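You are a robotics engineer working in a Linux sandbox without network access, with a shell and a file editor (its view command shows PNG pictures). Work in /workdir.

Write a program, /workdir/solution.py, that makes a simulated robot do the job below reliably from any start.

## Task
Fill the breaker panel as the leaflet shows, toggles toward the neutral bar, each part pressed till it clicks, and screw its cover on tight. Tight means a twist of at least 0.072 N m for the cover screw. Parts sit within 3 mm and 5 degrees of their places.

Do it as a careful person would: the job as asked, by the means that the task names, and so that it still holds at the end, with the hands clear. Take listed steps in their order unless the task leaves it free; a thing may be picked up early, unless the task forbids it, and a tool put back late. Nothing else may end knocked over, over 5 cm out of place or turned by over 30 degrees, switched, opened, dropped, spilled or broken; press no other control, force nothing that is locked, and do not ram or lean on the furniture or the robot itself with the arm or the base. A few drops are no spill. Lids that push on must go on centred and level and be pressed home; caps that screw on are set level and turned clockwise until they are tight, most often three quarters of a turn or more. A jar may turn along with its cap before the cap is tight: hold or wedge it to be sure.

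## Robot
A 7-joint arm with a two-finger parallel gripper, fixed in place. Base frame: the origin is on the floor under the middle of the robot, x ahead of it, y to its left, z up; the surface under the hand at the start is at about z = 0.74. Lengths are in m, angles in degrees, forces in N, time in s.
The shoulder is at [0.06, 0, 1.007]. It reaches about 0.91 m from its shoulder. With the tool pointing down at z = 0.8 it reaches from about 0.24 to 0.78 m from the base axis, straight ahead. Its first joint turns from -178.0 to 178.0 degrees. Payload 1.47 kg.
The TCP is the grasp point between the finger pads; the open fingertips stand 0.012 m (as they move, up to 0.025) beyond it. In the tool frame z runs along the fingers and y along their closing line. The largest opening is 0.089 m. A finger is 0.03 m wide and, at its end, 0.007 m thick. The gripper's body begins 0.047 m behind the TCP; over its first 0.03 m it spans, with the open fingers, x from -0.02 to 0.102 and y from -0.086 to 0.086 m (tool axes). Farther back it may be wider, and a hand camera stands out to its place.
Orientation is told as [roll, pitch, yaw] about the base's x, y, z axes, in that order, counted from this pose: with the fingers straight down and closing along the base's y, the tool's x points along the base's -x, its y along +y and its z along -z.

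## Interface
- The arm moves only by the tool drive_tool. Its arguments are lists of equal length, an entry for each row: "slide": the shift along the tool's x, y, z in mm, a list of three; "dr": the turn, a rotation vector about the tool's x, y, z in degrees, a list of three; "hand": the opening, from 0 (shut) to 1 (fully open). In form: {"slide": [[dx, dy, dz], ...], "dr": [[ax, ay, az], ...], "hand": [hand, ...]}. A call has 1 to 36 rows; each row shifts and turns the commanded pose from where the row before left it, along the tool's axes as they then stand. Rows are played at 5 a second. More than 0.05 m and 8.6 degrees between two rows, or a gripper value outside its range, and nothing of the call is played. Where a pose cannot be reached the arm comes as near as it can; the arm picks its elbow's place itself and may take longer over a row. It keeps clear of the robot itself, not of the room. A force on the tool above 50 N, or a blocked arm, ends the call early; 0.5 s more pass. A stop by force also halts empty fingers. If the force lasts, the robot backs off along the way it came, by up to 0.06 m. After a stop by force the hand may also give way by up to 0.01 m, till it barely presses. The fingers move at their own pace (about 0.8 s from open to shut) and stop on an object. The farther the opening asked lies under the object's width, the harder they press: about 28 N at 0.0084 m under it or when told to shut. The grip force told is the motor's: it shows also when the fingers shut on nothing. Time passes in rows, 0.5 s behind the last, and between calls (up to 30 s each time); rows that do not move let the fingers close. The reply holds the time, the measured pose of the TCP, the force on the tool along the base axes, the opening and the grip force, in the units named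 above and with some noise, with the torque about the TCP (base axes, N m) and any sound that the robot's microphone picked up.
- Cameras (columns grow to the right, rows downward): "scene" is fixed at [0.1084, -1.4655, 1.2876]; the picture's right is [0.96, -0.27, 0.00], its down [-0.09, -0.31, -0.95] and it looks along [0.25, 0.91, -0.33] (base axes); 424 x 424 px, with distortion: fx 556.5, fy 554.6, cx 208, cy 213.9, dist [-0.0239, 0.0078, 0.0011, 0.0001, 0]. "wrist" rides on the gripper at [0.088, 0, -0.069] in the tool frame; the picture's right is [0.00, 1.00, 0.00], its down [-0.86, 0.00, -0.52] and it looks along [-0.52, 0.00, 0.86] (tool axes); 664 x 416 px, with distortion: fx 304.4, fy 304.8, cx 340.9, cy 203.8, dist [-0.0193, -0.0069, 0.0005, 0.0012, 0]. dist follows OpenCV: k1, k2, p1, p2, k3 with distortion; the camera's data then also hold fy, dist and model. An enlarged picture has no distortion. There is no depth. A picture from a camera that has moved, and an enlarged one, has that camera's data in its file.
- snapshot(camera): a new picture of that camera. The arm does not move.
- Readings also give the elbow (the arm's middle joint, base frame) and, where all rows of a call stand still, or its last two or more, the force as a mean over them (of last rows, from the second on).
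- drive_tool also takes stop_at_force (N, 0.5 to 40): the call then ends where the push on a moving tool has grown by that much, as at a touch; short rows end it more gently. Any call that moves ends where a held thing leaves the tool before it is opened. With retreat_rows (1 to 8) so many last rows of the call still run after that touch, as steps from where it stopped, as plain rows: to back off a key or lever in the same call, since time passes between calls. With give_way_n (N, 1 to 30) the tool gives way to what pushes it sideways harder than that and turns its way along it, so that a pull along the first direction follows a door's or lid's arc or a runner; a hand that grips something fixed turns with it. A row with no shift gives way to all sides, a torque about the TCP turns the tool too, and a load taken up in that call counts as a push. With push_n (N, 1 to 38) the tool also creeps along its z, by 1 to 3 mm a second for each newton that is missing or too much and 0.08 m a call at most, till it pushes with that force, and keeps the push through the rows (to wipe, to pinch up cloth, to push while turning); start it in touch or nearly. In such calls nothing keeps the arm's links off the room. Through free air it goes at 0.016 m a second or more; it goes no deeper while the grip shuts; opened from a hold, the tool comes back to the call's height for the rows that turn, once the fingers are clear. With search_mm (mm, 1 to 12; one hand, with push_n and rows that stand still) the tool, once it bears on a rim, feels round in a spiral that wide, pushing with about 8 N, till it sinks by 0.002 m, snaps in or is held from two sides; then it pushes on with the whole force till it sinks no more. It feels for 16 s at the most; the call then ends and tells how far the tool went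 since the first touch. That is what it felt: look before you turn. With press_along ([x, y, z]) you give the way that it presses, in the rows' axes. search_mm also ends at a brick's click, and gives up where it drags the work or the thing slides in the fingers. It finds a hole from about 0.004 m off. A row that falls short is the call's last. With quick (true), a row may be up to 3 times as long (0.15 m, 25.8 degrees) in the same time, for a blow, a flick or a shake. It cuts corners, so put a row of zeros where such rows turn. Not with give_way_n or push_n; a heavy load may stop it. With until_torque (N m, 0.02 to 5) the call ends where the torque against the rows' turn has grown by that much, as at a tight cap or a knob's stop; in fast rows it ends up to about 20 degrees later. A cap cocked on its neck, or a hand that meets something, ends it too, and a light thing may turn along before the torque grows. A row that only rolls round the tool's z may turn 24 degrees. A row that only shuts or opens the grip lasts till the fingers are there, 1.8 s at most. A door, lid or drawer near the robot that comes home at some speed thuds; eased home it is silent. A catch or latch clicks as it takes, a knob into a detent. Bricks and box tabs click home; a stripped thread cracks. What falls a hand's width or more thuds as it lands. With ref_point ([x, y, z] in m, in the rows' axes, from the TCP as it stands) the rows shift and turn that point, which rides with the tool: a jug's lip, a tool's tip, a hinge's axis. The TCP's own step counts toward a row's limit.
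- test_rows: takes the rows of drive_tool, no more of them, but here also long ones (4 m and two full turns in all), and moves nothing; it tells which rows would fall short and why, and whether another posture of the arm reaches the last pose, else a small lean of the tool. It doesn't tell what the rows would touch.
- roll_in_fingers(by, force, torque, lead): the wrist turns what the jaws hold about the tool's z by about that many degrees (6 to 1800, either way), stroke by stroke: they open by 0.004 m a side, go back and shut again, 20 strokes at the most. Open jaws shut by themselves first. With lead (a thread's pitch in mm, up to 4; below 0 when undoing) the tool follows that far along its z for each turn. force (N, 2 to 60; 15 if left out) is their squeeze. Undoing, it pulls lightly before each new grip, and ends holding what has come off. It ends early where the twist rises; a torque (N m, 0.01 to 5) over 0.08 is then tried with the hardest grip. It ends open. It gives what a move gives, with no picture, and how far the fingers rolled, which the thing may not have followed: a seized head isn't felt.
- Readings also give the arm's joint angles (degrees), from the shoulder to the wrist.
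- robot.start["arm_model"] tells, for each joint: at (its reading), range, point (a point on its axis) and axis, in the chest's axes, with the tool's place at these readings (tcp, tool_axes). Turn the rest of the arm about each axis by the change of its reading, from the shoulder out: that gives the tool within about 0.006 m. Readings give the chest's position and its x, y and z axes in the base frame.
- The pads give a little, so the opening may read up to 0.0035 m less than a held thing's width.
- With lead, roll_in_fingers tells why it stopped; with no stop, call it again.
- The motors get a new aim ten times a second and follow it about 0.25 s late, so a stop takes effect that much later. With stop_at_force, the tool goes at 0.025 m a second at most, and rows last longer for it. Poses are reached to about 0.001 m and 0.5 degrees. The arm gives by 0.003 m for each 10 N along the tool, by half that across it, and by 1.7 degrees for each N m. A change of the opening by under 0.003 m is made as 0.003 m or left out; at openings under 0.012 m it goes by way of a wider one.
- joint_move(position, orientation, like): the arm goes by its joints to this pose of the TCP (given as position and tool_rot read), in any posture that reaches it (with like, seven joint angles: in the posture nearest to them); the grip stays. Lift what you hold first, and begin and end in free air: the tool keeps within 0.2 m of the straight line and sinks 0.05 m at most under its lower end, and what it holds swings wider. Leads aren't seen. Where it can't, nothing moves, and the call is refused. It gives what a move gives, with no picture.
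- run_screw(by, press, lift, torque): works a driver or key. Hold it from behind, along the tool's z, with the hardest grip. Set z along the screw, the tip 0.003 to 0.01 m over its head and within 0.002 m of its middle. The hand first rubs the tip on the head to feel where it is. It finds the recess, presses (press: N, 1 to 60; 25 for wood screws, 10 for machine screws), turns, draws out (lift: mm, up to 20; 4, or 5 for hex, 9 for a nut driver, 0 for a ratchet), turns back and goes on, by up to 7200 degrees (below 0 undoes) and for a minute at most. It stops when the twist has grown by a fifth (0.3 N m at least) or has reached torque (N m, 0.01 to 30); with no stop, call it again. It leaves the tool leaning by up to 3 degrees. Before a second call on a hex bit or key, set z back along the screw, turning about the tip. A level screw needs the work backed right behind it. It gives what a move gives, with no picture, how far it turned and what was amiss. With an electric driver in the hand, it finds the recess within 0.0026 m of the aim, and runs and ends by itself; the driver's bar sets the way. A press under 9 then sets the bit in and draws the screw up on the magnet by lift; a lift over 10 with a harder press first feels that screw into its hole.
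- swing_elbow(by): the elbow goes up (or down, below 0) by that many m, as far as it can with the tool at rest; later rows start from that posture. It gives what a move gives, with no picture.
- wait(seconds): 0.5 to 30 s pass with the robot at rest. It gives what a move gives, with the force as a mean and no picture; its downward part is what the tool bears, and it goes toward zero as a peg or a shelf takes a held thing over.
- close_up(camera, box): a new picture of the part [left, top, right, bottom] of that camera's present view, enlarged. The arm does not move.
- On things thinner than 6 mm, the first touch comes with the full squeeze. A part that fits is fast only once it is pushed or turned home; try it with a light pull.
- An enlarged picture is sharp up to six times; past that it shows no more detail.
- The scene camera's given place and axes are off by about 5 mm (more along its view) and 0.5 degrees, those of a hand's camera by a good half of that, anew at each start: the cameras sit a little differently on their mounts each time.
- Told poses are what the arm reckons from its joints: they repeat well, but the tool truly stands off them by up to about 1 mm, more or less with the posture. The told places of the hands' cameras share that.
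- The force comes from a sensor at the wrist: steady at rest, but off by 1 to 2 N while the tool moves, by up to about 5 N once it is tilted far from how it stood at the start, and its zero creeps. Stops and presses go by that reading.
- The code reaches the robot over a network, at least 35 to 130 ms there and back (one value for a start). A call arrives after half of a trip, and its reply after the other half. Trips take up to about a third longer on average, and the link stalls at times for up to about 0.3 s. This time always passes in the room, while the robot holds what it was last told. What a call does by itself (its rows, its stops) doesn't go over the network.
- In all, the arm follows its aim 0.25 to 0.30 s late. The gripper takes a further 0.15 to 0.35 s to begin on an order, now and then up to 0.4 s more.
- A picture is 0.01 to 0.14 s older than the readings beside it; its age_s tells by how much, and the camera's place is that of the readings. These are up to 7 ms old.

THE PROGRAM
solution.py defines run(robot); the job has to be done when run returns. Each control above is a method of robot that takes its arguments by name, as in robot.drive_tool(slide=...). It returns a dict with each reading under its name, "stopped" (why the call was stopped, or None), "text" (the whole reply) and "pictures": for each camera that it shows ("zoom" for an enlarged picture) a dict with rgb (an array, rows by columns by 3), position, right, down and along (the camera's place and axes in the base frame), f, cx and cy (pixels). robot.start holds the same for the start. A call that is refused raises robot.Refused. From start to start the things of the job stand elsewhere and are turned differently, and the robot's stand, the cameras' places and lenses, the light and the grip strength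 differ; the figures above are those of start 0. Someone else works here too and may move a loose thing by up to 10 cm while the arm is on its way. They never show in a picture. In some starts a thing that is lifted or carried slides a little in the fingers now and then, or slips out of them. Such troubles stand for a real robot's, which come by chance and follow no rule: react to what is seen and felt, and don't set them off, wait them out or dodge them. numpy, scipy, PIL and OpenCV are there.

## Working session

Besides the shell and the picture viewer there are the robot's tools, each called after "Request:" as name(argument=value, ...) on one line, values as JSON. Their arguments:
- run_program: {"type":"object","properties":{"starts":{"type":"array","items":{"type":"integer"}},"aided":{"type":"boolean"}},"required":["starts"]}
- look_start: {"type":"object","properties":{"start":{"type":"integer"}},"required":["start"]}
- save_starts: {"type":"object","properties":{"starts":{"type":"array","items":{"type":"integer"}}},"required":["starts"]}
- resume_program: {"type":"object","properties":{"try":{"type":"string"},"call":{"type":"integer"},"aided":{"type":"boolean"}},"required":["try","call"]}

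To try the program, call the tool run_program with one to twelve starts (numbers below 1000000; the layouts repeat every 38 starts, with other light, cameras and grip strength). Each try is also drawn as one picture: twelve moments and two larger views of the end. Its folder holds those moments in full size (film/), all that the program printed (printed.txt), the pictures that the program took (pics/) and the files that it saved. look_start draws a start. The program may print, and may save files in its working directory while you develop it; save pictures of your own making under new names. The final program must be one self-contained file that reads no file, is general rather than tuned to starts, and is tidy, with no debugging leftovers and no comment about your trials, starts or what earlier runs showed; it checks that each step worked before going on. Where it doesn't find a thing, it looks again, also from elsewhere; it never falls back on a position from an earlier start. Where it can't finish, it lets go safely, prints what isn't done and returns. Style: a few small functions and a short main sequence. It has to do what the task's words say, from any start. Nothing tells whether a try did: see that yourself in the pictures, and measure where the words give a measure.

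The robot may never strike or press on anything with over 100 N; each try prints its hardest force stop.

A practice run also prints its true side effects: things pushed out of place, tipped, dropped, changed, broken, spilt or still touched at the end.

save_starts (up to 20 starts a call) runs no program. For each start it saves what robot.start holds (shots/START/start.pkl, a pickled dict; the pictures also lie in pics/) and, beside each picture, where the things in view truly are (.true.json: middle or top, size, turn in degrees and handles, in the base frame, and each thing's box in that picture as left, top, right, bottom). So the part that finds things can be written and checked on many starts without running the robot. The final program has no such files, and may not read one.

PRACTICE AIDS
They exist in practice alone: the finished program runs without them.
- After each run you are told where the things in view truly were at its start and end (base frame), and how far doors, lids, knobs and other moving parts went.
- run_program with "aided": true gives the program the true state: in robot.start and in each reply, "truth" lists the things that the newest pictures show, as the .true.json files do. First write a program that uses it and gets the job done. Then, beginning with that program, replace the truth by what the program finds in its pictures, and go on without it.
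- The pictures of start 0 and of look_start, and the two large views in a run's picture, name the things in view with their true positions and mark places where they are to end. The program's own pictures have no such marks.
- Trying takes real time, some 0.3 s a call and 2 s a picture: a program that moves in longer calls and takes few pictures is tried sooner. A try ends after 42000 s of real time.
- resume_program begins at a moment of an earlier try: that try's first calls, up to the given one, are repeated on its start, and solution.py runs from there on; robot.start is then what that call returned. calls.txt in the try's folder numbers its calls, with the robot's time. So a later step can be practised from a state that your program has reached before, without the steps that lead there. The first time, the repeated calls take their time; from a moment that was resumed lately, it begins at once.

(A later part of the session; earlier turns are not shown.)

```bash
cd /workdir && cat src/d_arm.py src/e_bench.py
```

```text
# ---------------------------------------------------------------- the arm

class Kinematics:
    """The arm's joints, from the model that the robot tells."""

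    def __init__(self, start):
        model = start["arm_model"]
        chest = shift(*np.multiply(start["chest position"], 1000))
        chest[:3, :3] = np.transpose(start["chest axes"])
        self.zero = np.radians(model["at"])
        self.low, self.high = np.radians(model["range"]).T + [[0.06], [-0.06]]
        self.points = at(chest, np.multiply(model["point"], 1000))
        self.axes = np.array([unit(chest[:3, :3] @ axis) for axis in model["axis"]])
        self.tool = chest @ frame(np.multiply(model["tcp"], 1000), *model["tool_axes"][1:])

    def forward(self, joints):
        """The tool's pose, and a point and the direction of each joint's axis."""
        T, points, axes = np.eye(4), np.zeros((7, 3)), np.zeros((7, 3))
        for i, change in enumerate(joints - self.zero):
            points[i], axes[i] = at(T, self.points[i]), T[:3, :3] @ self.axes[i]
            T[:3, :3] = T[:3, :3] @ cv2.Rodrigues(self.axes[i] * change)[0]
            T[:3, 3] = points[i] - T[:3, :3] @ self.points[i]
        return T @ self.tool, points, axes

    def follow(self, goal, joints, relax=0):
        """The joint angles near the given ones that reach the goal, or None."""
        rest = joints
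        for step in range(relax + 20):
            T, points, axes = self.forward(joints)
            error = np.r_[(goal - T)[:3, 3] / 250, cv2.Rodrigues(goal[:3, :3] @ T[:3, :3].T)[0].ravel()]
            if step >= relax and np.abs(error).max() < 1e-3:
                return joints
            J = np.vstack([cross(axes, T[:3, 3] - points).T / 250, axes.T])
            back = J.T @ inv(J @ J.T + (2e-4 + 0.02 * error @ error) * np.eye(6))
            change = back @ error + (step < relax) * 0.4 * (np.eye(7) - back @ J) @ (rest - joints)
            joints = np.clip(joints + change / max(1, 2 * np.abs(change).max()), self.low, self.high)
        return None

    def posture(self, goal):
        """Joint angles that reach the goal with the elbow up, or None."""
        wrist = at(goal, [0, 0, -247]) - self.points[0]
        if np.linalg.norm(wrist) > 720:
            return None
        swing = np.arctan2(wrist[1], wrist[0])
        side = np.array([-np.sin(swing), np.cos(swing), 0])
        roll = np.arctan2(-goal[:3, 0] @ side, -goal[:3, 1] @ side)
        for last in (roll, -roll) if abs(roll) > 2.2 else (roll,):
            joints = self.follow(goal, np.array([swing, 0, 0, 1.7, 0, 1.6, np.clip(last, -2.8, 2.8)]), relax=6)
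            if joints is not None:
                return joints
        return None

    def ways_up(self, joints):
        """Ever longer series of postures that take the hand up and away from where a posture has it."""
        pose, shoulder = self.forward(joints)[0], self.points[0]
        way = shoulder + 450 * unit((pose[:3, 3] - shoulder) * [1, 1, 0]) + 100 * UP - pose[:3, 3]
        raised = [self.follow(shift(*share * way) @ pose, joints) for share in (0.2, 0.5)]
        raised = [posture for posture in raised if posture is not None]
        tucked = np.array([joints[0], -0.3, 0, 1.5, 0, 1.8, joints[6]])
        return [[]] + [[posture] for posture in raised] + [raised[-1:] + [tucked]]


def rows_through(start, poses):
    """The rows of drive_tool that lead through the poses, and the pose where they end."""
    rows = {"slide": [], "dr": []}
    for goal in poses:
        step = inv(start) @ goal
        rows["slide"].append(step[:3, 3].round(1).tolist())
        rows["dr"].append(rotvec(step).round(1).tolist())
        start = start @ shift(*rows["slide"][-1]) @ turn(*rows["dr"][-1])
    return rows, start


class Arm:
    """The robot's moves; aim is the commanded pose, pose the measured one, load a held thing in the tool frame."""

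    def __init__(self, robot):
        self.robot, self.kinematics, self.load = robot, Kinematics(robot.start), None
        self.read(robot.start)
        self.aim, self.opening = self.pose, self.width

    def read(self, reply):
        self.pose = shift(*np.multiply(reply["position"], 1000))
        self.pose[:3, :3] = Rotation.from_euler("xyz", reply["tool_rot"], degrees=True).as_matrix() @ DOWN[:3, :3]
        self.width, self.joints = 1000 * reply["grip_width"], np.radians(reply["joint angles"])
        self.force, self.moment = np.array(reply.get("mean force", reply["force"])), np.array(reply["moment"])
        self.stopped, self.text = reply["stopped"], reply["text"]
        if self.load and (self.width < 3 or "left the tool" in self.text):
            lost, self.load, self.aim = self.load, None, self.pose
            raise Trouble(f"the {lost.kind} part has slipped out")

    def drive(self, poses, **options):
        """Goes through the poses, a row for each; tells why it was stopped, if it was."""
        for first in range(0, len(poses), 36):
            rows, self.aim = rows_through(self.aim, poses[first:first + 36])
            hand = [min(1.0, self.opening / 89)] * len(rows["dr"])
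            self.read(self.robot.drive_tool(**rows, hand=hand, **options))
            if self.stopped:
                self.aim = self.pose
                break
        return self.stopped

    def move(self, goal, step=30.0, **options):
        return self.drive(between(self.aim, goal, step), **options)

    def reaches(self, poses):
        """Whether the robot finds that it gets through the poses."""
        rows, _ = rows_through(self.aim, poses[::-(len(poses) // 36 + 1)][::-1])
        return "every row is in reach" in self.robot.test_rows(**rows, hand=[0] * len(rows["dr"]))

    def grip(self, opening):
        self.opening = opening
        self.drive([self.aim] * 2)

    def jump(self, joints):
        """Goes to a posture by the joints; tells whether the robot was willing to."""
        goal = self.kinematics.forward(joints)[0]
        angles = Rotation.from_matrix((goal @ DOWN)[:3, :3]).as_euler("xyz", degrees=True)
        try:
            self.read(self.robot.joint_move(position=(goal[:3, 3] / 1000).tolist(), orientation=angles.tolist(),
                                            like=np.degrees(joints).tolist()))
        except self.robot.Refused:
            return False
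        self.aim = goal
        self.check_arrival()
        return True

    def check_arrival(self):
        if self.stopped or gap(self.pose, self.aim)[0] > 8:
            self.aim = self.pose
            raise Trouble(f"the arm did not get there: {self.stopped}")

    def movers(self, pose):
        return [hand_at(pose, self.width)] + ([self.load.moved(pose)] if self.load else [])

    def room(self, joints, obstacles):
        """The least gap that the hand, its load and the wrist keep in a posture."""
        pose, points, _ = self.kinematics.forward(joints)
        movers = self.movers(pose) + [Thing("wrist", WRIST, shift(*points[5]))]
        return min(clearance(mover, obstacles) for mover in movers)

    def way_is_clear(self, stops, obstacles):
        margin = min(15.0, self.room(stops[0], obstacles) - 2, self.room(stops[-1], obstacles) - 2)
        for first, last in zip(stops, stops[1:]):
            count = 2 + int(np.abs(last - first) @ [20, 20, 10, 15, 8, 8, 4])
            if any(self.room(joints, obstacles) < margin for joints in np.linspace(first, last, count)[1:]):
                return False
        return True

    def swing(self, joints, obstacles):
        """Goes to a posture by the joints, on the lowest way that is clear; tells whether it got there."""
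        ways = itertools.product(*[enumerate(self.kinematics.ways_up(end)) for end in (self.joints, joints)])
        for (_, up), (_, down) in sorted(ways, key=lambda way: way[0][0] + way[1][0]):
            stops = up + down[::-1] + [joints]
            if self.way_is_clear([self.joints] + stops, obstacles):
                return all(self.jump(stop) for stop in stops)
        return False

    def raised(self, pose, level):
        """The tool's pose straight over a pose, with all that it moves that far over the table at least."""
        return shift(z=max(0, TABLE + level - min(mover.lowest for mover in self.movers(pose)))) @ pose

    def low_ways(self, goal):
        """Level ways from over where the tool is to over the goal, the lowest and shortest first."""
        short = (heading(goal[:3, 1]) - heading(self.aim[:3, 1]) + 180) % 360 - 180
        for level, spin in itertools.product((40, 70, 100, 140, 300), (short, short - np.copysign(360, short))):
            first, last = self.raised(self.aim, level), self.raised(goal, level)
            way = last[:3, 3] - first[:3, 3]
            for before, after in ((0, 1), (0, 0), (1, 0)):
                begin, end = shift(*before * way) @ first, shift(*-after * way) @ last
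                yield [first] + between(first, begin, 30) + between(begin, end, 30, spin) + between(end, last, 30)

    def glide(self, goals, obstacles):
        """Goes by rows to over the first of the goals, on a way from which it gets to all; tells whether it did."""
        for way in self.low_ways(goals[0]):
            movers = (mover for pose in way for mover in self.movers(pose))
            if all(clearance(mover, obstacles, 12) >= 12 for mover in movers) and self.reaches(way + goals):
                self.drive(between(self.aim, way[0], 15) + way)
                self.check_arrival()
                return True
        return False

    def travel(self, joints, obstacles):
        """Takes the tool to where a posture has it."""
        if self.swing(joints, obstacles):
            return
        goal = self.kinematics.forward(joints)[0]
        if self.glide([goal], obstacles):
            self.move(goal)
            return
        self.glide([frame(self.raised(self.aim, 150)[:3, 3], self.aim[:3, 1], -UP)], obstacles)
        if not self.swing(joints, obstacles):
            raise Trouble("no clear way for the arm")


# ---------------------------------------------------------------- looking

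STAND = Thing("stand", Shape([cuboid((-200, 150), 130, (0, 750)), cuboid((-30, 150), 90, (750, 1060))]), np.eye(4))


class Bench:
    """The arm, its camera, and all that is known to be on the table."""

    def __init__(self, robot):
        self.robot, self.arm, self.fix = robot, Arm(robot), np.eye(4)
        self.lens = robot.start["pictures"]["wrist"]
        self.mounts = [inv(self.arm.pose) @ told_pose(self.lens)]
        self.panel, self.table, self.fixed, self.loose = None, None, [STAND], []
        self.wanted, self.surveys, self.taken_at = ["cover", *LEAFLET_ORDER, "bar"], 0, None

    @property
    def mount(self):
        """The camera's told pose in the tool frame."""
        return np.mean(self.mounts, axis=0)

    def obstacles(self, but=None):
        return [thing for thing in self.fixed + self.loose if thing is not but]

    @contextlib.contextmanager
    def without(self, thing):
        loose, self.loose = self.loose, [other for other in self.loose if other is not thing]
        try:
            yield
        finally:
            self.loose = loose

    def hover(self, pose, away):
        """Goes to the place away from a pose, in a posture from which the arm gets to the pose."""
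        kinematics = self.arm.kinematics
        joints = kinematics.posture(pose)
        joints = None if joints is None else kinematics.follow(away(pose), joints)
        if joints is None:
            raise Trouble("the place is out of reach")
        self.arm.travel(joints, self.obstacles())

    def picture(self, target=None, half=None):
        """A picture of all that lies within half of the target, or of the whole view."""
        size = np.array(self.lens["rgb"].shape[1::-1])
        low, high = np.zeros(2), size
        if target is not None:
            seen = at(inv(self.arm.pose @ self.mount @ self.fix), target)
            middle = self.lens["f"] * seen[:2] / seen[2] + [self.lens["cx"], self.lens["cy"]]
            span = size * np.clip(self.lens["f"] * half / seen[2] / size[1], 0.08, 0.5)
            low = np.clip(middle - span, 0, size - 2 * span)
            high = low + 2 * span
        picture = self.robot.close_up(camera="wrist", box=np.r_[low, high].round().astype(int).tolist())["pictures"]["zoom"]
        self.mounts.append(inv(self.arm.pose) @ told_pose(picture))
        return View(picture, self.fix, hand_at(told_pose(picture) @ inv(self.mount), self.arm.width))

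    def viewpoints(self, target, distance, bearing, lean):
        """Tool poses that see the target in the free part of the picture, the best first.

        The camera sits on the side of the hand that bearing gives and looks down, leaning by lean toward the hand.
        """
        outward = turn(z=heading(target - self.arm.kinematics.points[0]))
        sight = self.mount @ turn(x=13) @ shift(z=distance)
        options = itertools.product((0, 12, -12, 24, 36, 48), (0, 20, -20, 45, -45, 90, -90, 180))
        for tilt, spin in sorted(options, key=lambda option: 2 * abs(option[0]) + abs(option[1])):
            axes = outward @ turn(y=-tilt) @ inv(outward) @ turn(z=bearing + spin) @ turn(y=lean)
            yield shift(*target) @ axes @ frame([0, 0, 0], [-1, 0, 0], -UP) @ inv(sight)

    def look(self, target, half, distance, bearing=None, lean=0, aside=(0, 0, 0)):
        """Takes the camera over the target, or that far aside of it, for a picture of it."""
        bearing = heading(self.arm.pose[:3, 0]) if bearing is None else bearing
        for pose in self.viewpoints(target + aside, distance, bearing, lean):
            joints = self.arm.kinematics.posture(pose)
            if joints is not None and self.arm.room(joints, self.obstacles()) > 25:
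                self.arm.travel(joints, self.obstacles())
                return self.picture(target, half)
        raise Trouble("no place to look from")


def find_panel(bench):
    """Finds the panel, and learns the camera's true place from several views of it."""
    pose = panel_in(bench.picture())
    for bearing in (0, -45, 45):
        if pose is None:
            pose = panel_in(bench.look(at(turn(z=bearing), [520, 0, TABLE]), 400, 480, bearing))
    if pose is None:
        raise Trouble("the panel is not in sight")
    panel = bench.panel = Thing("panel", PANEL, pose)
    behind = Thing("leaflet", Shape([cuboid((200, 500), 330, (0, 280))]), pose)
    bench.fixed = [STAND, panel, behind]
    facing = heading(pose[:3, 0])
    views = [bench.look(at(pose, [0, 0, 20]), 125, distance, facing + side, lean, aside * pose[:3, 1])
             for side, distance, lean, aside in ((90, 230, 28, 0), (0, 250, 0, 110), (0, 250, 0, -110), (0, 250, -22, 0),
                                                 (-90, 330, -12, 0), (-90, 230, 28, 0))]
    if calibrate(panel, views) > 0.8:
        raise Trouble("the views of the panel do not agree")
    bench.fixed[2] = leaflet_in(bench.look(at(pose, [200, 20, 30]), 190, 400, facing, -20), panel) or behind
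    return views


def survey(bench):
    """Looks over the whole table, each time from other places, and notes what lies where."""
    pose, (far, aside) = bench.panel.pose, ((140, 0), (170, 50), (110, -50))[bench.surveys % 3]
    bench.surveys += 1
    bench.arm.grip(0)
    views = [bench.look(at(pose, [x, y + aside, 10]), 150, 420, heading(pose[:3, 0]))
             for x, y in ((-120, 350), (far, 350), (far, -30), (-120, -30), (-120, -410), (far, -410))]
    bench.table, bench.loose = bench.table or table_in(views, bench.panel), []
    for kind in bench.wanted:
        bench.loose += filter(None, [spot(views, kind, bench.obstacles(), bench.table)])
    bench.loose += clutter_in(views, bench.panel, bench.obstacles(), bench.table)
    bench.loose += screws_in(views, bench.panel, bench.obstacles(), bench.table)
```

```bash
cd /workdir && cat src/f_handling.py src/g_job.py
```

```text
# ---------------------------------------------------------------- taking and putting down

Grip = collections.namedtuple("Grip", "pose width flaw")
PLAY, HOVER, STEEPEST = 12.0, 75.0, 77.0
SIGHT = unit([-88, 0, 85])


def pinches(middle, across, width, depths, sides=(0,), angles=range(0, 360, 15), rolls=(0, 180), flaw=0):
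    """Tool poses in a thing's frame that close across it; the first depth and the first side are the best."""
    axes = frame(middle, across, -UP if across[2] == 0 else [1, 0, 0])
    return [Grip(axes @ turn(y=angle) @ turn(z=roll) @ shift(side, 0, depth - tip_reach(width)), width,
                 flaw + abs(depth - depths[0]) + abs(side - sides[0]) / 2)
            for depth, side, angle, roll in itertools.product(depths, sides, angles, rolls)]


def is_sound(shape, grip):
    """Whether both pads bear on the thing, and nothing else of the hand comes near it."""
    hand, tip = hand_shape(grip.width + 6), tip_reach(grip.width)
    for side in (1 - grip.width / 2, grip.width / 2 - 1):
        pad = [[x, side, tip - back] for x in range(-14, 15, 2) for back in range(1, 30, 2)]
        if 4 * np.sum(shape.distance(at(grip.pose, pad)) < 0) < 45:
            return False
    return min(shape.distance(at(grip.pose, hand.points)).min(),
               hand.distance(at(inv(grip.pose), shape.points)).min()) > 1.4


@functools.lru_cache(maxsize=None)
def grips_for(shape):
    """All the ways to hold a thing of that shape."""
    if shape is COVER:
        grips = (pinches([HANDLE, 0, 12], [1, 0, 0], 12, (6, 2, -2, -5), (0, 8, -8))
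                 + pinches([HANDLE, 0, 12], [0, 1, 0], 48, (6, 2, -2, -5), (0, 6, -6), flaw=10))
    elif shape is BAR:
        shape = Shape(BAR.solids[:1])
        grips = [grip._replace(flaw=grip.flaw + 20 * (grip.pose[1, :3] @ SIGHT) ** 8)
                 for y in (0, 15, -15, 30, -30) for across, width in (([1, 0, 0], 12), ([0, 0, 1], 16))
                 for grip in pinches([0, y, 0], across, width, (3, -1, -5, -9), flaw=abs(y) / 5)]
    else:
        grips = (pinches([0, 0, 26], [1, 0, 0], 72, (7, 2, -2, -6), (0, 7, -7))
                 + pinches([0, 0, 53], [1, 0, 0], 38, (6, 1, -3, -7), (0, 5, -5, 10, -10), flaw=15)
                 + pinches([12, 0, 30], [0, 0, 1], 60, (7, 2, -2, -6), (0, 6, -6, 12, -12), flaw=20))
    return [grip for grip in grips if is_sound(shape, grip)]


def slant(pose):
    """How far the tool is tilted from straight down."""
    return np.degrees(np.arccos(np.clip(-pose[2, 2], -1, 1)))


def backed_off(pose):
    return pose @ shift(z=-HOVER)


def lifted(pose):
    return shift(z=HOVER) @ pose


def access(bench, pose, width, obstacles, margin):
    """The posture in which the hand works at a pose, with the ways to it from behind and above free; or None."""
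    if clearance(hand_at(pose, width), [], 2) < 1.5:
        return None
    ways = between(backed_off(pose), pose, 25) + between(pose, lifted(pose), 25)
    hands = [hand_at(pose, width)] + [hand_at(stop, width + PLAY) for stop in ways]
    if any(clearance(hand, obstacles, margin, table=False) < margin for hand in hands):
        return None
    joints = bench.arm.kinematics.posture(pose)
    if joints is None or any(bench.arm.kinematics.follow(stop, joints) is None
                             for stop in (backed_off(pose), lifted(pose), shift(z=-8) @ pose)):
        return None
    wrist = Thing("wrist", WRIST, shift(*bench.arm.kinematics.forward(joints)[1][5]))
    return joints if clearance(wrist, obstacles) > 15 else None


def usable(bench, thing, grips, rest, margin):
    """The grips, the best first, by which a thing can be taken as it lies and be put down as rest lies."""
    def level(grip):
        return all(abs(pose[2, 1]) < 0.1 and slant(pose) < STEEPEST
                   for pose in (thing.pose @ grip.pose, rest.pose @ grip.pose))

    def cost(grip):
        return grip.flaw + (slant(thing.pose @ grip.pose) ** 2 + slant(rest.pose @ grip.pose) ** 2) / 200

    for grip in sorted(filter(level, grips), key=cost):
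        if (clearance(hand_at(rest.pose @ grip.pose, grip.width), [], 2) >= 1.5
                and access(bench, thing.pose @ grip.pose, grip.width, bench.obstacles(thing), margin) is not None):
            yield grip


def free_places(bench, thing):
    """Open places on the table: roomy, near, away from the table's edge and not beyond the panel, if may be."""
    places = Chart(shift(z=TABLE + 2), (150, 700), (-600, 600), 20).points.reshape(-1, 3)
    room = np.min([other.shape.distance(at(inv(other.pose), places)) for other in bench.obstacles(thing)], 0)
    edge = inset(bench.table, places)
    reach = np.linalg.norm((places - bench.arm.kinematics.points[0])[:, :2], axis=1)
    beyond = PANEL.hides(at(inv(bench.panel.pose), places), at(inv(bench.panel.pose), [*thing.middle[:2], TABLE + 2]))
    cost = (np.abs(reach - 450) / 6 + np.linalg.norm(places - thing.middle, axis=1) / 15
            - np.minimum(room, 90) - np.minimum(edge, 150) / 2 + 40 * beyond)
    cost[np.minimum(room, edge) < thing.shape.radius + 5] = np.inf
    for _ in range(8):
        if np.isfinite(cost.min()):
            place = places[cost.argmin()]
            cost[np.linalg.norm(places - place, axis=1) < 60] = np.inf
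            yield place - 2 * UP


def stagings(bench, thing, grip, rest):
    """Where a thing held by a grip can be put down turned by rest."""
    for place in free_places(bench, thing):
        outward = unit((place - bench.arm.kinematics.points[0]) * [1, 1, 0])
        staged = [resting(thing.kind, turn(z=angle) @ rest, place) for angle in range(0, 360, 30)]
        for goal in sorted(staged, key=lambda goal: -outward @ (goal.pose @ grip.pose)[:3, :3] @ [1, 0, 3]):
            if access(bench, goal.pose @ grip.pose, grip.width, bench.obstacles(thing), 10) is not None:
                yield goal


def next_rests(thing):
    """How a thing is to be put down next on its way to standing upright."""
    if thing.shape is BAR and abs(thing.pose[2, 1]) < 0.5 and thing.pose[2, 2] < 0.5:
        return ON_SIDE
    return UPRIGHT


def ways_on(bench, thing, grips, margin):
    """Grips that bring a thing nearer to its place, each with the rest that follows (None for the place)."""
    if thing.pose[2, 2] > 0.5:
        yield from ((grip, None) for grip in usable(bench, thing, grips, thing, margin))
        return
    for rest in next_rests(thing):
        after = resting(thing.kind, rest, TABLE * UP)
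        for grip in itertools.islice(usable(bench, thing, grips_for(thing.shape), after, margin), 6):
            yield grip, rest


def ways_aside(bench, thing, margin):
    for grip in itertools.islice(usable(bench, thing, grips_for(thing.shape), thing, margin), 6):
        yield grip, thing.pose


def next_move(bench, thing, grips):
    """The grip to take a thing by, and where to put it down if it can't go to its place by one of the grips yet."""
    for grip, rest in itertools.chain(ways_on(bench, thing, grips, 5), ways_on(bench, thing, grips, 1.5),
                                      ways_aside(bench, thing, 5), ways_aside(bench, thing, 1)):
        if rest is None:
            return grip, None
        for goal in itertools.islice(stagings(bench, thing, grip, rest), 24):
            with bench.without(thing):
                if any(ways_on(bench, goal, grips, 5)):
                    return grip, goal
    raise Trouble(f"no way to take the {thing.kind} part")


def locate(bench, kind):
    """Looks closely at the handiest part of a kind, and tells how it lies now."""
    known = [thing for thing in bench.loose if thing.kind == kind]
    if not known:
        raise Trouble(f"no {kind} part is in sight")
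    old = min(known, key=lambda thing: np.linalg.norm(thing.middle[:2]) - 1000 * thing.pose[2, 2])
    reach = old.shape.radius + 60
    view = bench.look(old.middle, reach, 110 + 1.3 * reach)
    thing = spot([view], kind, bench.obstacles(old), bench.table, near=old.middle)
    if thing is None:
        raise Trouble(f"the {kind} part is no longer where it was")
    old.pose = (rolled_by_studs(view, thing, bench.obstacles(old)) if kind == "bar" else thing).pose
    return old


def take(bench, thing, grip):
    """Checks a thing's place from just behind the grip, and grips it."""
    arm, others = bench.arm, bench.obstacles(thing)
    arm.grip(grip.width + PLAY)
    bench.hover(thing.pose @ grip.pose, backed_off)
    view = bench.picture(thing.middle, thing.shape.radius + 10)
    if refit(thing, [view], (4, 4, 0, 0, 0, 3), others) < 0.55:
        raise Trouble(f"the {thing.kind} part is not where it was")
    pose = thing.pose @ grip.pose
    if arm.move(pose, 5, stop_at_force=5):
        raise Trouble(f"something is in the way to the {thing.kind} part")
    arm.grip(0)
    if abs(arm.width - grip.width) > 3:
        raise Trouble(f"the fingers missed the {thing.kind} part")
    bench.loose.remove(thing)
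    arm.load, bench.taken_at = Thing(thing.kind, thing.shape, inv(grip.pose)), pose


def carry(bench, goal):
    """Takes the load over its goal."""
    arm = bench.arm
    pose = goal @ inv(arm.load.pose)
    if not arm.glide([pose, backed_off(pose)], bench.obstacles()):
        arm.move(lifted(arm.aim), 15)
        bench.hover(pose, lifted)


def check_load(bench):
    """Sees how the load sits in the fingers; gives that view."""
    arm = bench.arm
    view = bench.picture(at(arm.pose, arm.load.middle), arm.load.shape.radius + 25)
    held = arm.load.moved(view.hand.pose)
    if refit(held, [view], (4, 1, 4, 0, 6, 0), axes=view.hand.pose) < 0.55:
        raise Trouble(f"the {held.kind} part has shifted in the fingers")
    arm.load = held.moved(inv(view.hand.pose))
    return view


def release(bench, things, play=PLAY):
    """Opens the fingers, notes the load among the things, and backs off."""
    arm = bench.arm
    things.append(arm.load.moved(arm.pose))
    arm.load = None
    arm.grip(arm.width + play)
    arm.move(backed_off(arm.aim), 15)
    return things[-1]


def put(bench, goal):
    """Sets the load down on the table."""
    arm = bench.arm
    carry(bench, goal.pose)
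    check_load(bench)
    pose = goal.pose @ inv(arm.load.pose)
    if arm.move(shift(z=10) @ pose, 5, stop_at_force=5):
        raise Trouble(f"something is in the way of the {goal.kind} part")
    arm.move(shift(z=-3) @ pose, 1, stop_at_force=2.5)
    thing = release(bench, bench.loose)
    thing.pose = goal.pose
    return thing


def fetch(bench, kind, grips):
    """Gets a part into the hand by one of the grips, by way of the table as often as that takes."""
    thing = locate(bench, kind)
    for _ in range(5):
        grip, goal = next_move(bench, thing, grips)
        take(bench, thing, grip)
        if goal is None:
            return
        thing = put(bench, goal)
    raise Trouble(f"the {kind} part does not come upright")


def recover(bench):
    """Puts a load back where it was taken, and gets the hand clear."""
    arm = bench.arm
    if arm.load:
        arm.move(lifted(arm.aim), 10)
        bench.hover(bench.taken_at, lifted)
        arm.move(shift(z=-3) @ bench.taken_at, 3, stop_at_force=3)
        release(bench, bench.loose)
    elif arm.pose[2, 3] < TABLE + 110:
        arm.grip(min(89, arm.width + PLAY))
        arm.move(backed_off(arm.aim), 10)


# ---------------------------------------------------------------- the job

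def line_up(bench, place, marks=PANEL):
    """The tool's pose that puts the load at a place in the panel, as one picture of it and the marks shows."""
    arm, seen = bench.arm, Thing("panel", marks, bench.panel.pose)
    view = check_load(bench)
    others = [thing for thing in bench.fixed if marks is PANEL] + [arm.load.moved(arm.pose)]
    if fit(seen, [view], (0.5, 0.5, 0, 0, 0, 0.1), others, spans=(1.5, 0.8)) > 0.5:
        bench.panel.pose = seen.pose
    return bench.panel.pose @ place @ inv(arm.load.pose)


def press(arm, seat):
    """Presses down toward a seat step by step, yielding sideways; tells whether it clicked."""
    arm.drive([shift(z=10) @ seat] * 2 + [shift(z=6) @ seat])
    for _ in range(14):
        stopped = arm.move(shift(*0.3 * arm.force[:2] * (arm.force[2] > 3), -4) @ arm.aim)
        if "snap" in arm.text:
            arm.move(arm.pose)
            return True
        if stopped or (arm.force[2] > 10 and arm.pose[2, 3] > seat[2, 3] + 3.5):
            break
    return False


def press_home(bench, place, aside=0):
    """Lowers the load, that far aside at first, and presses it into its place till it clicks."""
    arm, kind = bench.arm, bench.arm.load.kind
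    beside = shift(0, aside, 14) @ place
    carry(bench, bench.panel.pose @ beside)
    if arm.move(line_up(bench, beside), 5, stop_at_force=5):
        raise Trouble(f"something is in the way of the {kind} part")
    for _ in range(3):
        seat = line_up(bench, place)
        if press(arm, seat):
            bench.wanted.remove(kind)
            release(bench, bench.fixed).pose = bench.panel.pose @ place
            return
        arm.move(shift(z=14) @ seat, 10)
    raise Trouble(f"the {kind} part did not click")


def fit_bar(bench):
    fetch(bench, "bar", pinches([0, 0, 0], [1, 0, 0], 12, [0], angles=[0]))
    press_home(bench, shift(TROUGH, 0, 28))


def fit_breaker(bench, kind, y):
    fetch(bench, kind, pinches([0, 0, 53], [1, 0, 0], 38, [7], [5], angles=[0], rolls=[180]))
    press_home(bench, shift(0, y, SOCKET), aside=-3)


def fit_cover(bench):
    """Lowers the cover over the breakers till it lies on the rim."""
    arm, place = bench.arm, shift(z=RIM)
    fetch(bench, "cover", pinches([HANDLE, 0, 12], [1, 0, 0], 12, [3], angles=[0]))
    carry(bench, bench.panel.pose @ place)
    arm.move(shift(z=22) @ line_up(bench, place, ROW), 4, stop_at_force=5)
    for _ in range(5):
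        seat = line_up(bench, place, ROW)
        arm.drive([shift(z=20) @ seat] * 2)
        arm.move(shift(z=-5) @ seat, 1.5, stop_at_force=8)
        if arm.pose[2, 3] < seat[2, 3] + 5:
            bench.wanted.remove("cover")
            release(bench, bench.fixed, play=6).pose = bench.panel.pose @ place
            return
        arm.move(shift(z=22) @ seat, 4)
    raise Trouble("the cover does not go over the breakers")


def persist(bench, step, *arguments):
    """Does a step; after each trouble it gets the hand clear, looks at the table anew and tries again."""
    for _ in range(4):
        try:
            return step(bench, *arguments)
        except Trouble as trouble:
            print(f"Trying again: {trouble}.")
            recover(bench)
            survey(bench)
    step(bench, *arguments)
```

```bash
cd /workdir && cat dev/debug.py dev/m3.py dev/m1.py dev/tr.sh build.sh
```

```text
# ======== dev only
import pickle, time, sys, glob, traceback
class Rec:
    def __init__(s,r): s.r=r; s.start=r.start; s.Refused=r.Refused; s.n=0; s.clock=0; s.log=open('log.txt','w'); s.views=[]
    def __getattr__(s,name):
        f=getattr(s.r,name)
        def g(**k):
            try: r=f(**k)
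            except s.Refused as e: s.log.write(f'   refused {name} {str(e)[:80]}\n'); raise
            if name=='test_rows':
                s.n+=1
                if 'every row is in reach' not in r: s.log.write(f'   test_rows {r["text"][18:30]} {r["text"].split("(")[1][:32]}\n')
                return r
            s.n+=1; s.clock=r.get('clock',s.clock); s.last=r
            if 'position' in r:
                ex=[l[:70] for l in r['text'].split('\n') if not l.startswith(('clock','position','tool_rot','force','mean force','moment','grip_','joint','elbow','chest'))]
                o={a:b for a,b in k.items() if a not in('slide','dr','hand','position','orientation','like')}
                s.log.write(f"  {s.n} {s.clock} {name[:5]}{len(k.get('hand',[]))} {o or ''} {np.round(np.multiply(r['position'],1000),1).tolist()} {r['tool_rot']} F{r.get('mean force',r['force'])} M{r['moment']} w{r['grip_width']*1000:.1f} {ex or ''}\n"); s.log.flush()
            return r
        return g
R=None
def log(*a):
    t=' '.join(str(np.round(x,2).tolist()) if isinstance(x,(np.ndarray,float,np.floating)) else str(x) for x in a); R.log.write(f'[{R.n} {R.clock}] {t}\n'); R.log.flush()
def six(T): return np.r_[T[:3,3],rotvec(T)].round(1)
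_pic=Bench.picture
def picture(s,*a,**k):
    v=_pic(s,*a,**k); v.n=R.n; cv2.imwrite(f'v{R.n:04d}.png',v.rgb.astype(np.uint8)[:,:,::-1])
    R.views.append(dict(n=R.n,told=v.told,f=v.f,centre=v.centre,hand=v.hand.pose,w=s.arm.width,fix=s.fix.copy(),who=sys._getframe(1).f_code.co_name+'<'+sys._getframe(2).f_code.co_name,things=freeze(s.fixed+s.loose),load=freeze([s.arm.load] if s.arm.load else []),table=freeze([s.table] if s.table else []),fits=[]))
    pickle.dump(R.views,open('views.pkl','wb')); return v
Bench.picture=picture
def freeze(ts): return [(x.kind,x.pose.copy(),None if x.shape is PANEL or (x.kind in KINDS and x.shape is KINDS[x.kind].shape) else [o.corners for o in x.shape.solids]) for x in ts]
def thaw(ts): return [Thing(k,Shape([Solid(x) for x in c]) if c else PANEL if k=='panel' else KINDS[k].shape,P) for k,P,c in ts]
def fitlog(_fit):
  def fit(thing,views,slack,*a,**k):
    P=thing.pose.copy(); q=_fit(thing,views,slack,*a,**k); who=sys._getframe(1).f_code.co_name
    if who not in('spot','calibrate','leaflet_in','refit','screw_near'):
        A=k.get('axes'); A=np.eye(4) if A is None else A; C=shift(*at(P,thing.shape.middle)); C[:3,:3]=A[:3,:3]
        log('fit',who,thing.kind,'q',float(q),six(inv(C)@thing.pose@inv(P)@C)); R.views[-1]['fits'].append(('row' if thing.shape is ROW else thing.kind,P,thing.pose.copy(),q)); pickle.dump(R.views,open('views.pkl','wb'))
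    return q
  return fit
fit=fitlog(fit); refit=fitlog(refit)
_glide=Arm.glide
def glide(s,*a):
    t=time.process_time(); r=_glide(s,*a); log('glide',r,'cpu',time.process_time()-t); return r
Arm.glide=glide
def traced(name):
    f=globals()[name]
    def g(*a,**k):
        t=time.process_time()
        try: r=f(*a,**k)
        except Trouble as e: log(name,'TROUBLE',e); raise
        if name=='next_move': log(name,a[1].kind,a[1].middle.round(),'w',r[0].width,'flaw',r[0].flaw,'slant',slant(a[1].pose@r[0].pose),*(('->',slant(r[1].pose@r[0].pose),r[1].middle.round()) if r[1] else ()),'cpu',time.process_time()-t)
        elif name=='locate': log(name,r.kind,r.middle.round(1),'up',r.pose[2,:3].round(1))
        elif name=='survey': log(name,[(x.kind,*x.middle[:2].round().astype(int).tolist()) for x in a[0].loose],'cpu',time.process_time()-t)
        elif name=='calibrate': log(name,r,six(a[0].pose))
        return r
    globals()[name]=g
for name in ('next_move','locate','survey','calibrate','take','put','press_home','recover','fit_cover'): traced(name)
def checkpoint(b,tag):
    pickle.dump(dict(n=R.n,fix=b.fix,mounts=b.mounts,mount=b.mount,lens={k:v for k,v in b.lens.items()},fixed=freeze(b.fixed),loose=freeze(b.loose),table=freeze([b.table]),wanted=b.wanted,aim=b.arm.aim,opening=b.arm.opening,pose=b.arm.pose,kin=b.arm.kinematics.__dict__,last={k:v for k,v in R.last.items() if k!='pictures'},arm={k:getattr(b.arm,k) for k in('pose','width','joints','force','moment','stopped','text')}),open(f'ck_{tag}.pkl','wb')); log('CHECKPOINT',tag)
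def restore(robot,path):
    d=pickle.load(open(path,'rb')); b=Bench.__new__(Bench); a=b.arm=Arm.__new__(Arm); a.robot=b.robot=robot; a.kinematics=Kinematics.__new__(Kinematics); a.kinematics.__dict__=d['kin']; a.load=None
    a.__dict__.update(d['arm']); a.aim=d['aim']; a.opening=d['opening']; b.fix=d['fix']; b.mounts=d.get('mounts',[d['mount']]); b.lens=d['lens']; b.fixed=thaw(d['fixed']); b.loose=thaw(d['loose']); b.table=thaw(d['table'])[0]; b.panel=b.fixed[1]; b.wanted=d['wanted']; b.surveys=1; R.n=d['n']
    return b
_press=press
def press(arm,seat):
    r=_press(arm,seat); B=press.b; P=B.panel.pose
    log('PRESS',arm.load.kind,r,'off',(inv(P)[:3,:3]@(arm.pose-seat)[:3,3]).round(1))
    if r and 0:
        v=check_load(B); h=arm.load.moved(v.hand.pose); seen=Thing('panel',PANEL,P); fit(seen,[v],(.5,.5,0,0,0,.1),B.fixed+[h],spans=(1.5,.8)); log('SEATED',six(inv(seen.pose)@h.pose))
    return r
def screw_try(b,y):
    arm=b.arm; P=b.panel.pose
    old=min([t for t in b.loose if t.kind=='screw'],key=lambda t:np.linalg.norm(t.middle[:2]))
    arm.grip(21)
    V=[b.look(old.middle,45,170)]; V.append(b.look(old.middle,45,170,heading(arm.pose[:3,0])+90,20))
    s=screw_near(V,old,b.panel); old.pose=s.pose
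    d=unit(s.pose[:3,2]*[1,1,0]); pose=frame([*(s.pose[:3,3]+12.5*d)[:2],TABLE+tip_reach(9)],np.cross(-UP,d),-UP)
    b.hover(pose,backed_off); v=b.picture(old.middle,20); refit(old,[v],(1.5,1.5,0,0,0,5))
    s=old; d=unit(s.pose[:3,2]*[1,1,0]); pose=frame([*(s.pose[:3,3]+12.5*d)[:2],TABLE+tip_reach(9)],np.cross(-UP,d),-UP)
    arm.move(shift(z=4)@pose,5,stop_at_force=4); arm.move(shift(z=-4)@pose,1,stop_at_force=2); arm.grip(0); b.loose.remove(old)
    arm.load=s.moved(inv(pose)); log('load',six(arm.load.pose),'off',six(inv(pose)@arm.pose))
    for az in (0,20,-20,40,-40):
        goal=P@shift(0,y,LID+7)@turn(z=az-np.sign(y)*90); pose=goal@inv(arm.load.pose)
        if access(b,pose,9,b.obstacles(),1) is not None: break
    log('az',az,six(pose),slant(pose))
    carry(b,goal); arm.move(shift(z=14)@pose,5,stop_at_force=4)
    v=b.picture(at(goal,[0,0,0]),45); seen=Thing('panel',ROW,P); h=arm.load.moved(v.hand.pose); fit(seen,[v],(.5,.5,0,0,0,.1),[h],spans=(1.5,.8)); fit(h,[v],(.5,.5,.5,0,2,0),spans=(1.5,.8),axes=v.hand.pose)
    pose=seen.pose@inv(P)@pose
    for k,(dx,dy) in enumerate([(0,0)]+[(r*np.cos(a),r*np.sin(a)) for r,n in ((.9,6),(1.7,12)) for a in np.arange(n)*2*np.pi/n]):
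        p=shift(dx,dy)@pose; arm.drive([shift(z=11)@p]*2); arm.move(shift(z=-2)@p,1,stop_at_force=2.5)
        log('peck',k,(arm.pose-pose)[:3,3])
        if arm.pose[2,3]<pose[2,3]+2.5: break
        arm.move(shift(z=11)@p)
    b.picture(at(goal,[0,0,0]),25)
    release(b,[],play=6)
    head=Thing('screw',SCREW,P@shift(0,y,LID+7)); out=np.sign(y)*P[:3,1]
    for sgn in (1,-1):
        base=frame(at(P,[0,y,LID+tip_reach(9)+1.6])+11*out,sgn*P[:3,0],-UP); c=at(P,[0,y,0])
        J=[arm.kinematics.posture(shift(*c)@turn(z=a)@shift(*-c)@base) for a in (-50,0,50)]
        if all(j is not None for j in J) and abs(J[1][6])<1.8: break
    arm.grip(15); b.hover(base,backed_off); v=b.picture(head.middle,30); refit(head,[v],(1.5,1.5,0,0,0,0),b.fixed[3:])
    seen=Thing('panel',ROW,P); fit(seen,[v],(.5,.5,0,0,0,.1),spans=(1.5,.8)); base=seen.pose@inv(P)@base; c=at(seen.pose,[0,y,0])
    arm.move(shift(z=2)@base,4,stop_at_force=4); arm.move(shift(z=-5)@base,1,stop_at_force=2); log('touch',(arm.pose-base)[:3,3]); base[2,3]=arm.pose[2,3]+1.0
    arc=[shift(*c)@turn(z=a)@shift(*-c)@base for a in np.linspace(49,-49,15)]
    arm.drive([base]+arc[6::-1]); n=0
    def tw(): return arm.moment[2]+np.cross((arm.pose[:3,3]-c)/1000,arm.force)[2]
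    for k in range(32):
        arm.grip(0); t0=tw(); w=arm.width; arm.drive(arc[1:]); t1=tw(); F=arm.force; w1=arm.width; arm.grip(15); t2=tw(); log('stroke',k,np.array([t0,t1,t2])*100,F,w,w1)
        n+=t1-t2>.07
        if n>=4: break
        arm.drive(arc[-2::-1])
    arm.drive(arc[-2:6:-1]); arm.move(backed_off(arm.aim),10); b.picture(head.middle,30)
def run(robot):
    global R; R=robot=Rec(robot)
    b=Bench(robot); press.b=b; find_panel(b); survey(b); checkpoint(b,'survey')
    try:
        for k,y in list(zip(LEAFLET_ORDER,SLOTS))[::6]: persist(b,fit_breaker,k,y)
        persist(b,fit_cover); checkpoint(b,'cover')
        for y in (POST,-POST): screw_try(b,y)
    except Trouble as e: print(e); log('END',e)
def run(robot):
    global R; R=robot=Rec(robot)
    b=Bench(robot); find_panel(b); survey(b); checkpoint(b,'survey')
    b.arm.grip(24)
    for s in [t for t in b.loose if t.kind=='screw'][:3]:
        try:
            b.look(s.middle,45,170); b.look(s.middle,45,170,heading(b.arm.pose[:3,0])+90,20)
        except Trouble as e: log(e)
    try:
        persist(b,fit_bar); checkpoint(b,'bar')
        for k,y in list(zip(LEAFLET_ORDER,SLOTS)):
            persist(b,fit_breaker,k,y); checkpoint(b,f'{k}{y:.0f}')
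        persist(b,fit_cover); checkpoint(b,'cover')
        b.look(at(b.panel.pose,[-20,0,55]),130,260)
        for y in (POST,-POST): b.look(at(b.panel.pose,[0,y,55]),30,150,lean=10)
    except Trouble as e: print(e); log('END',e)
#!/bin/sh
# tr.sh run [lines before]: the troubles of a run with the lines before them
for f in runs/$1*/log.txt; do echo "== $f"; grep -B${2:-3} -E "TROUBLE|left the tool|END" $f | grep -v CHECKP | sed -E 's/ M\[[^]]*\]//; s/stop_at_force/saf/' | cut -c1-${3:-170}; done
#!/bin/sh
# build.sh [extra files]: concatenates src/*.py and the extras into solution.py
cat src/*.py "$@" > solution.py
python3 -m py_compile solution.py
```

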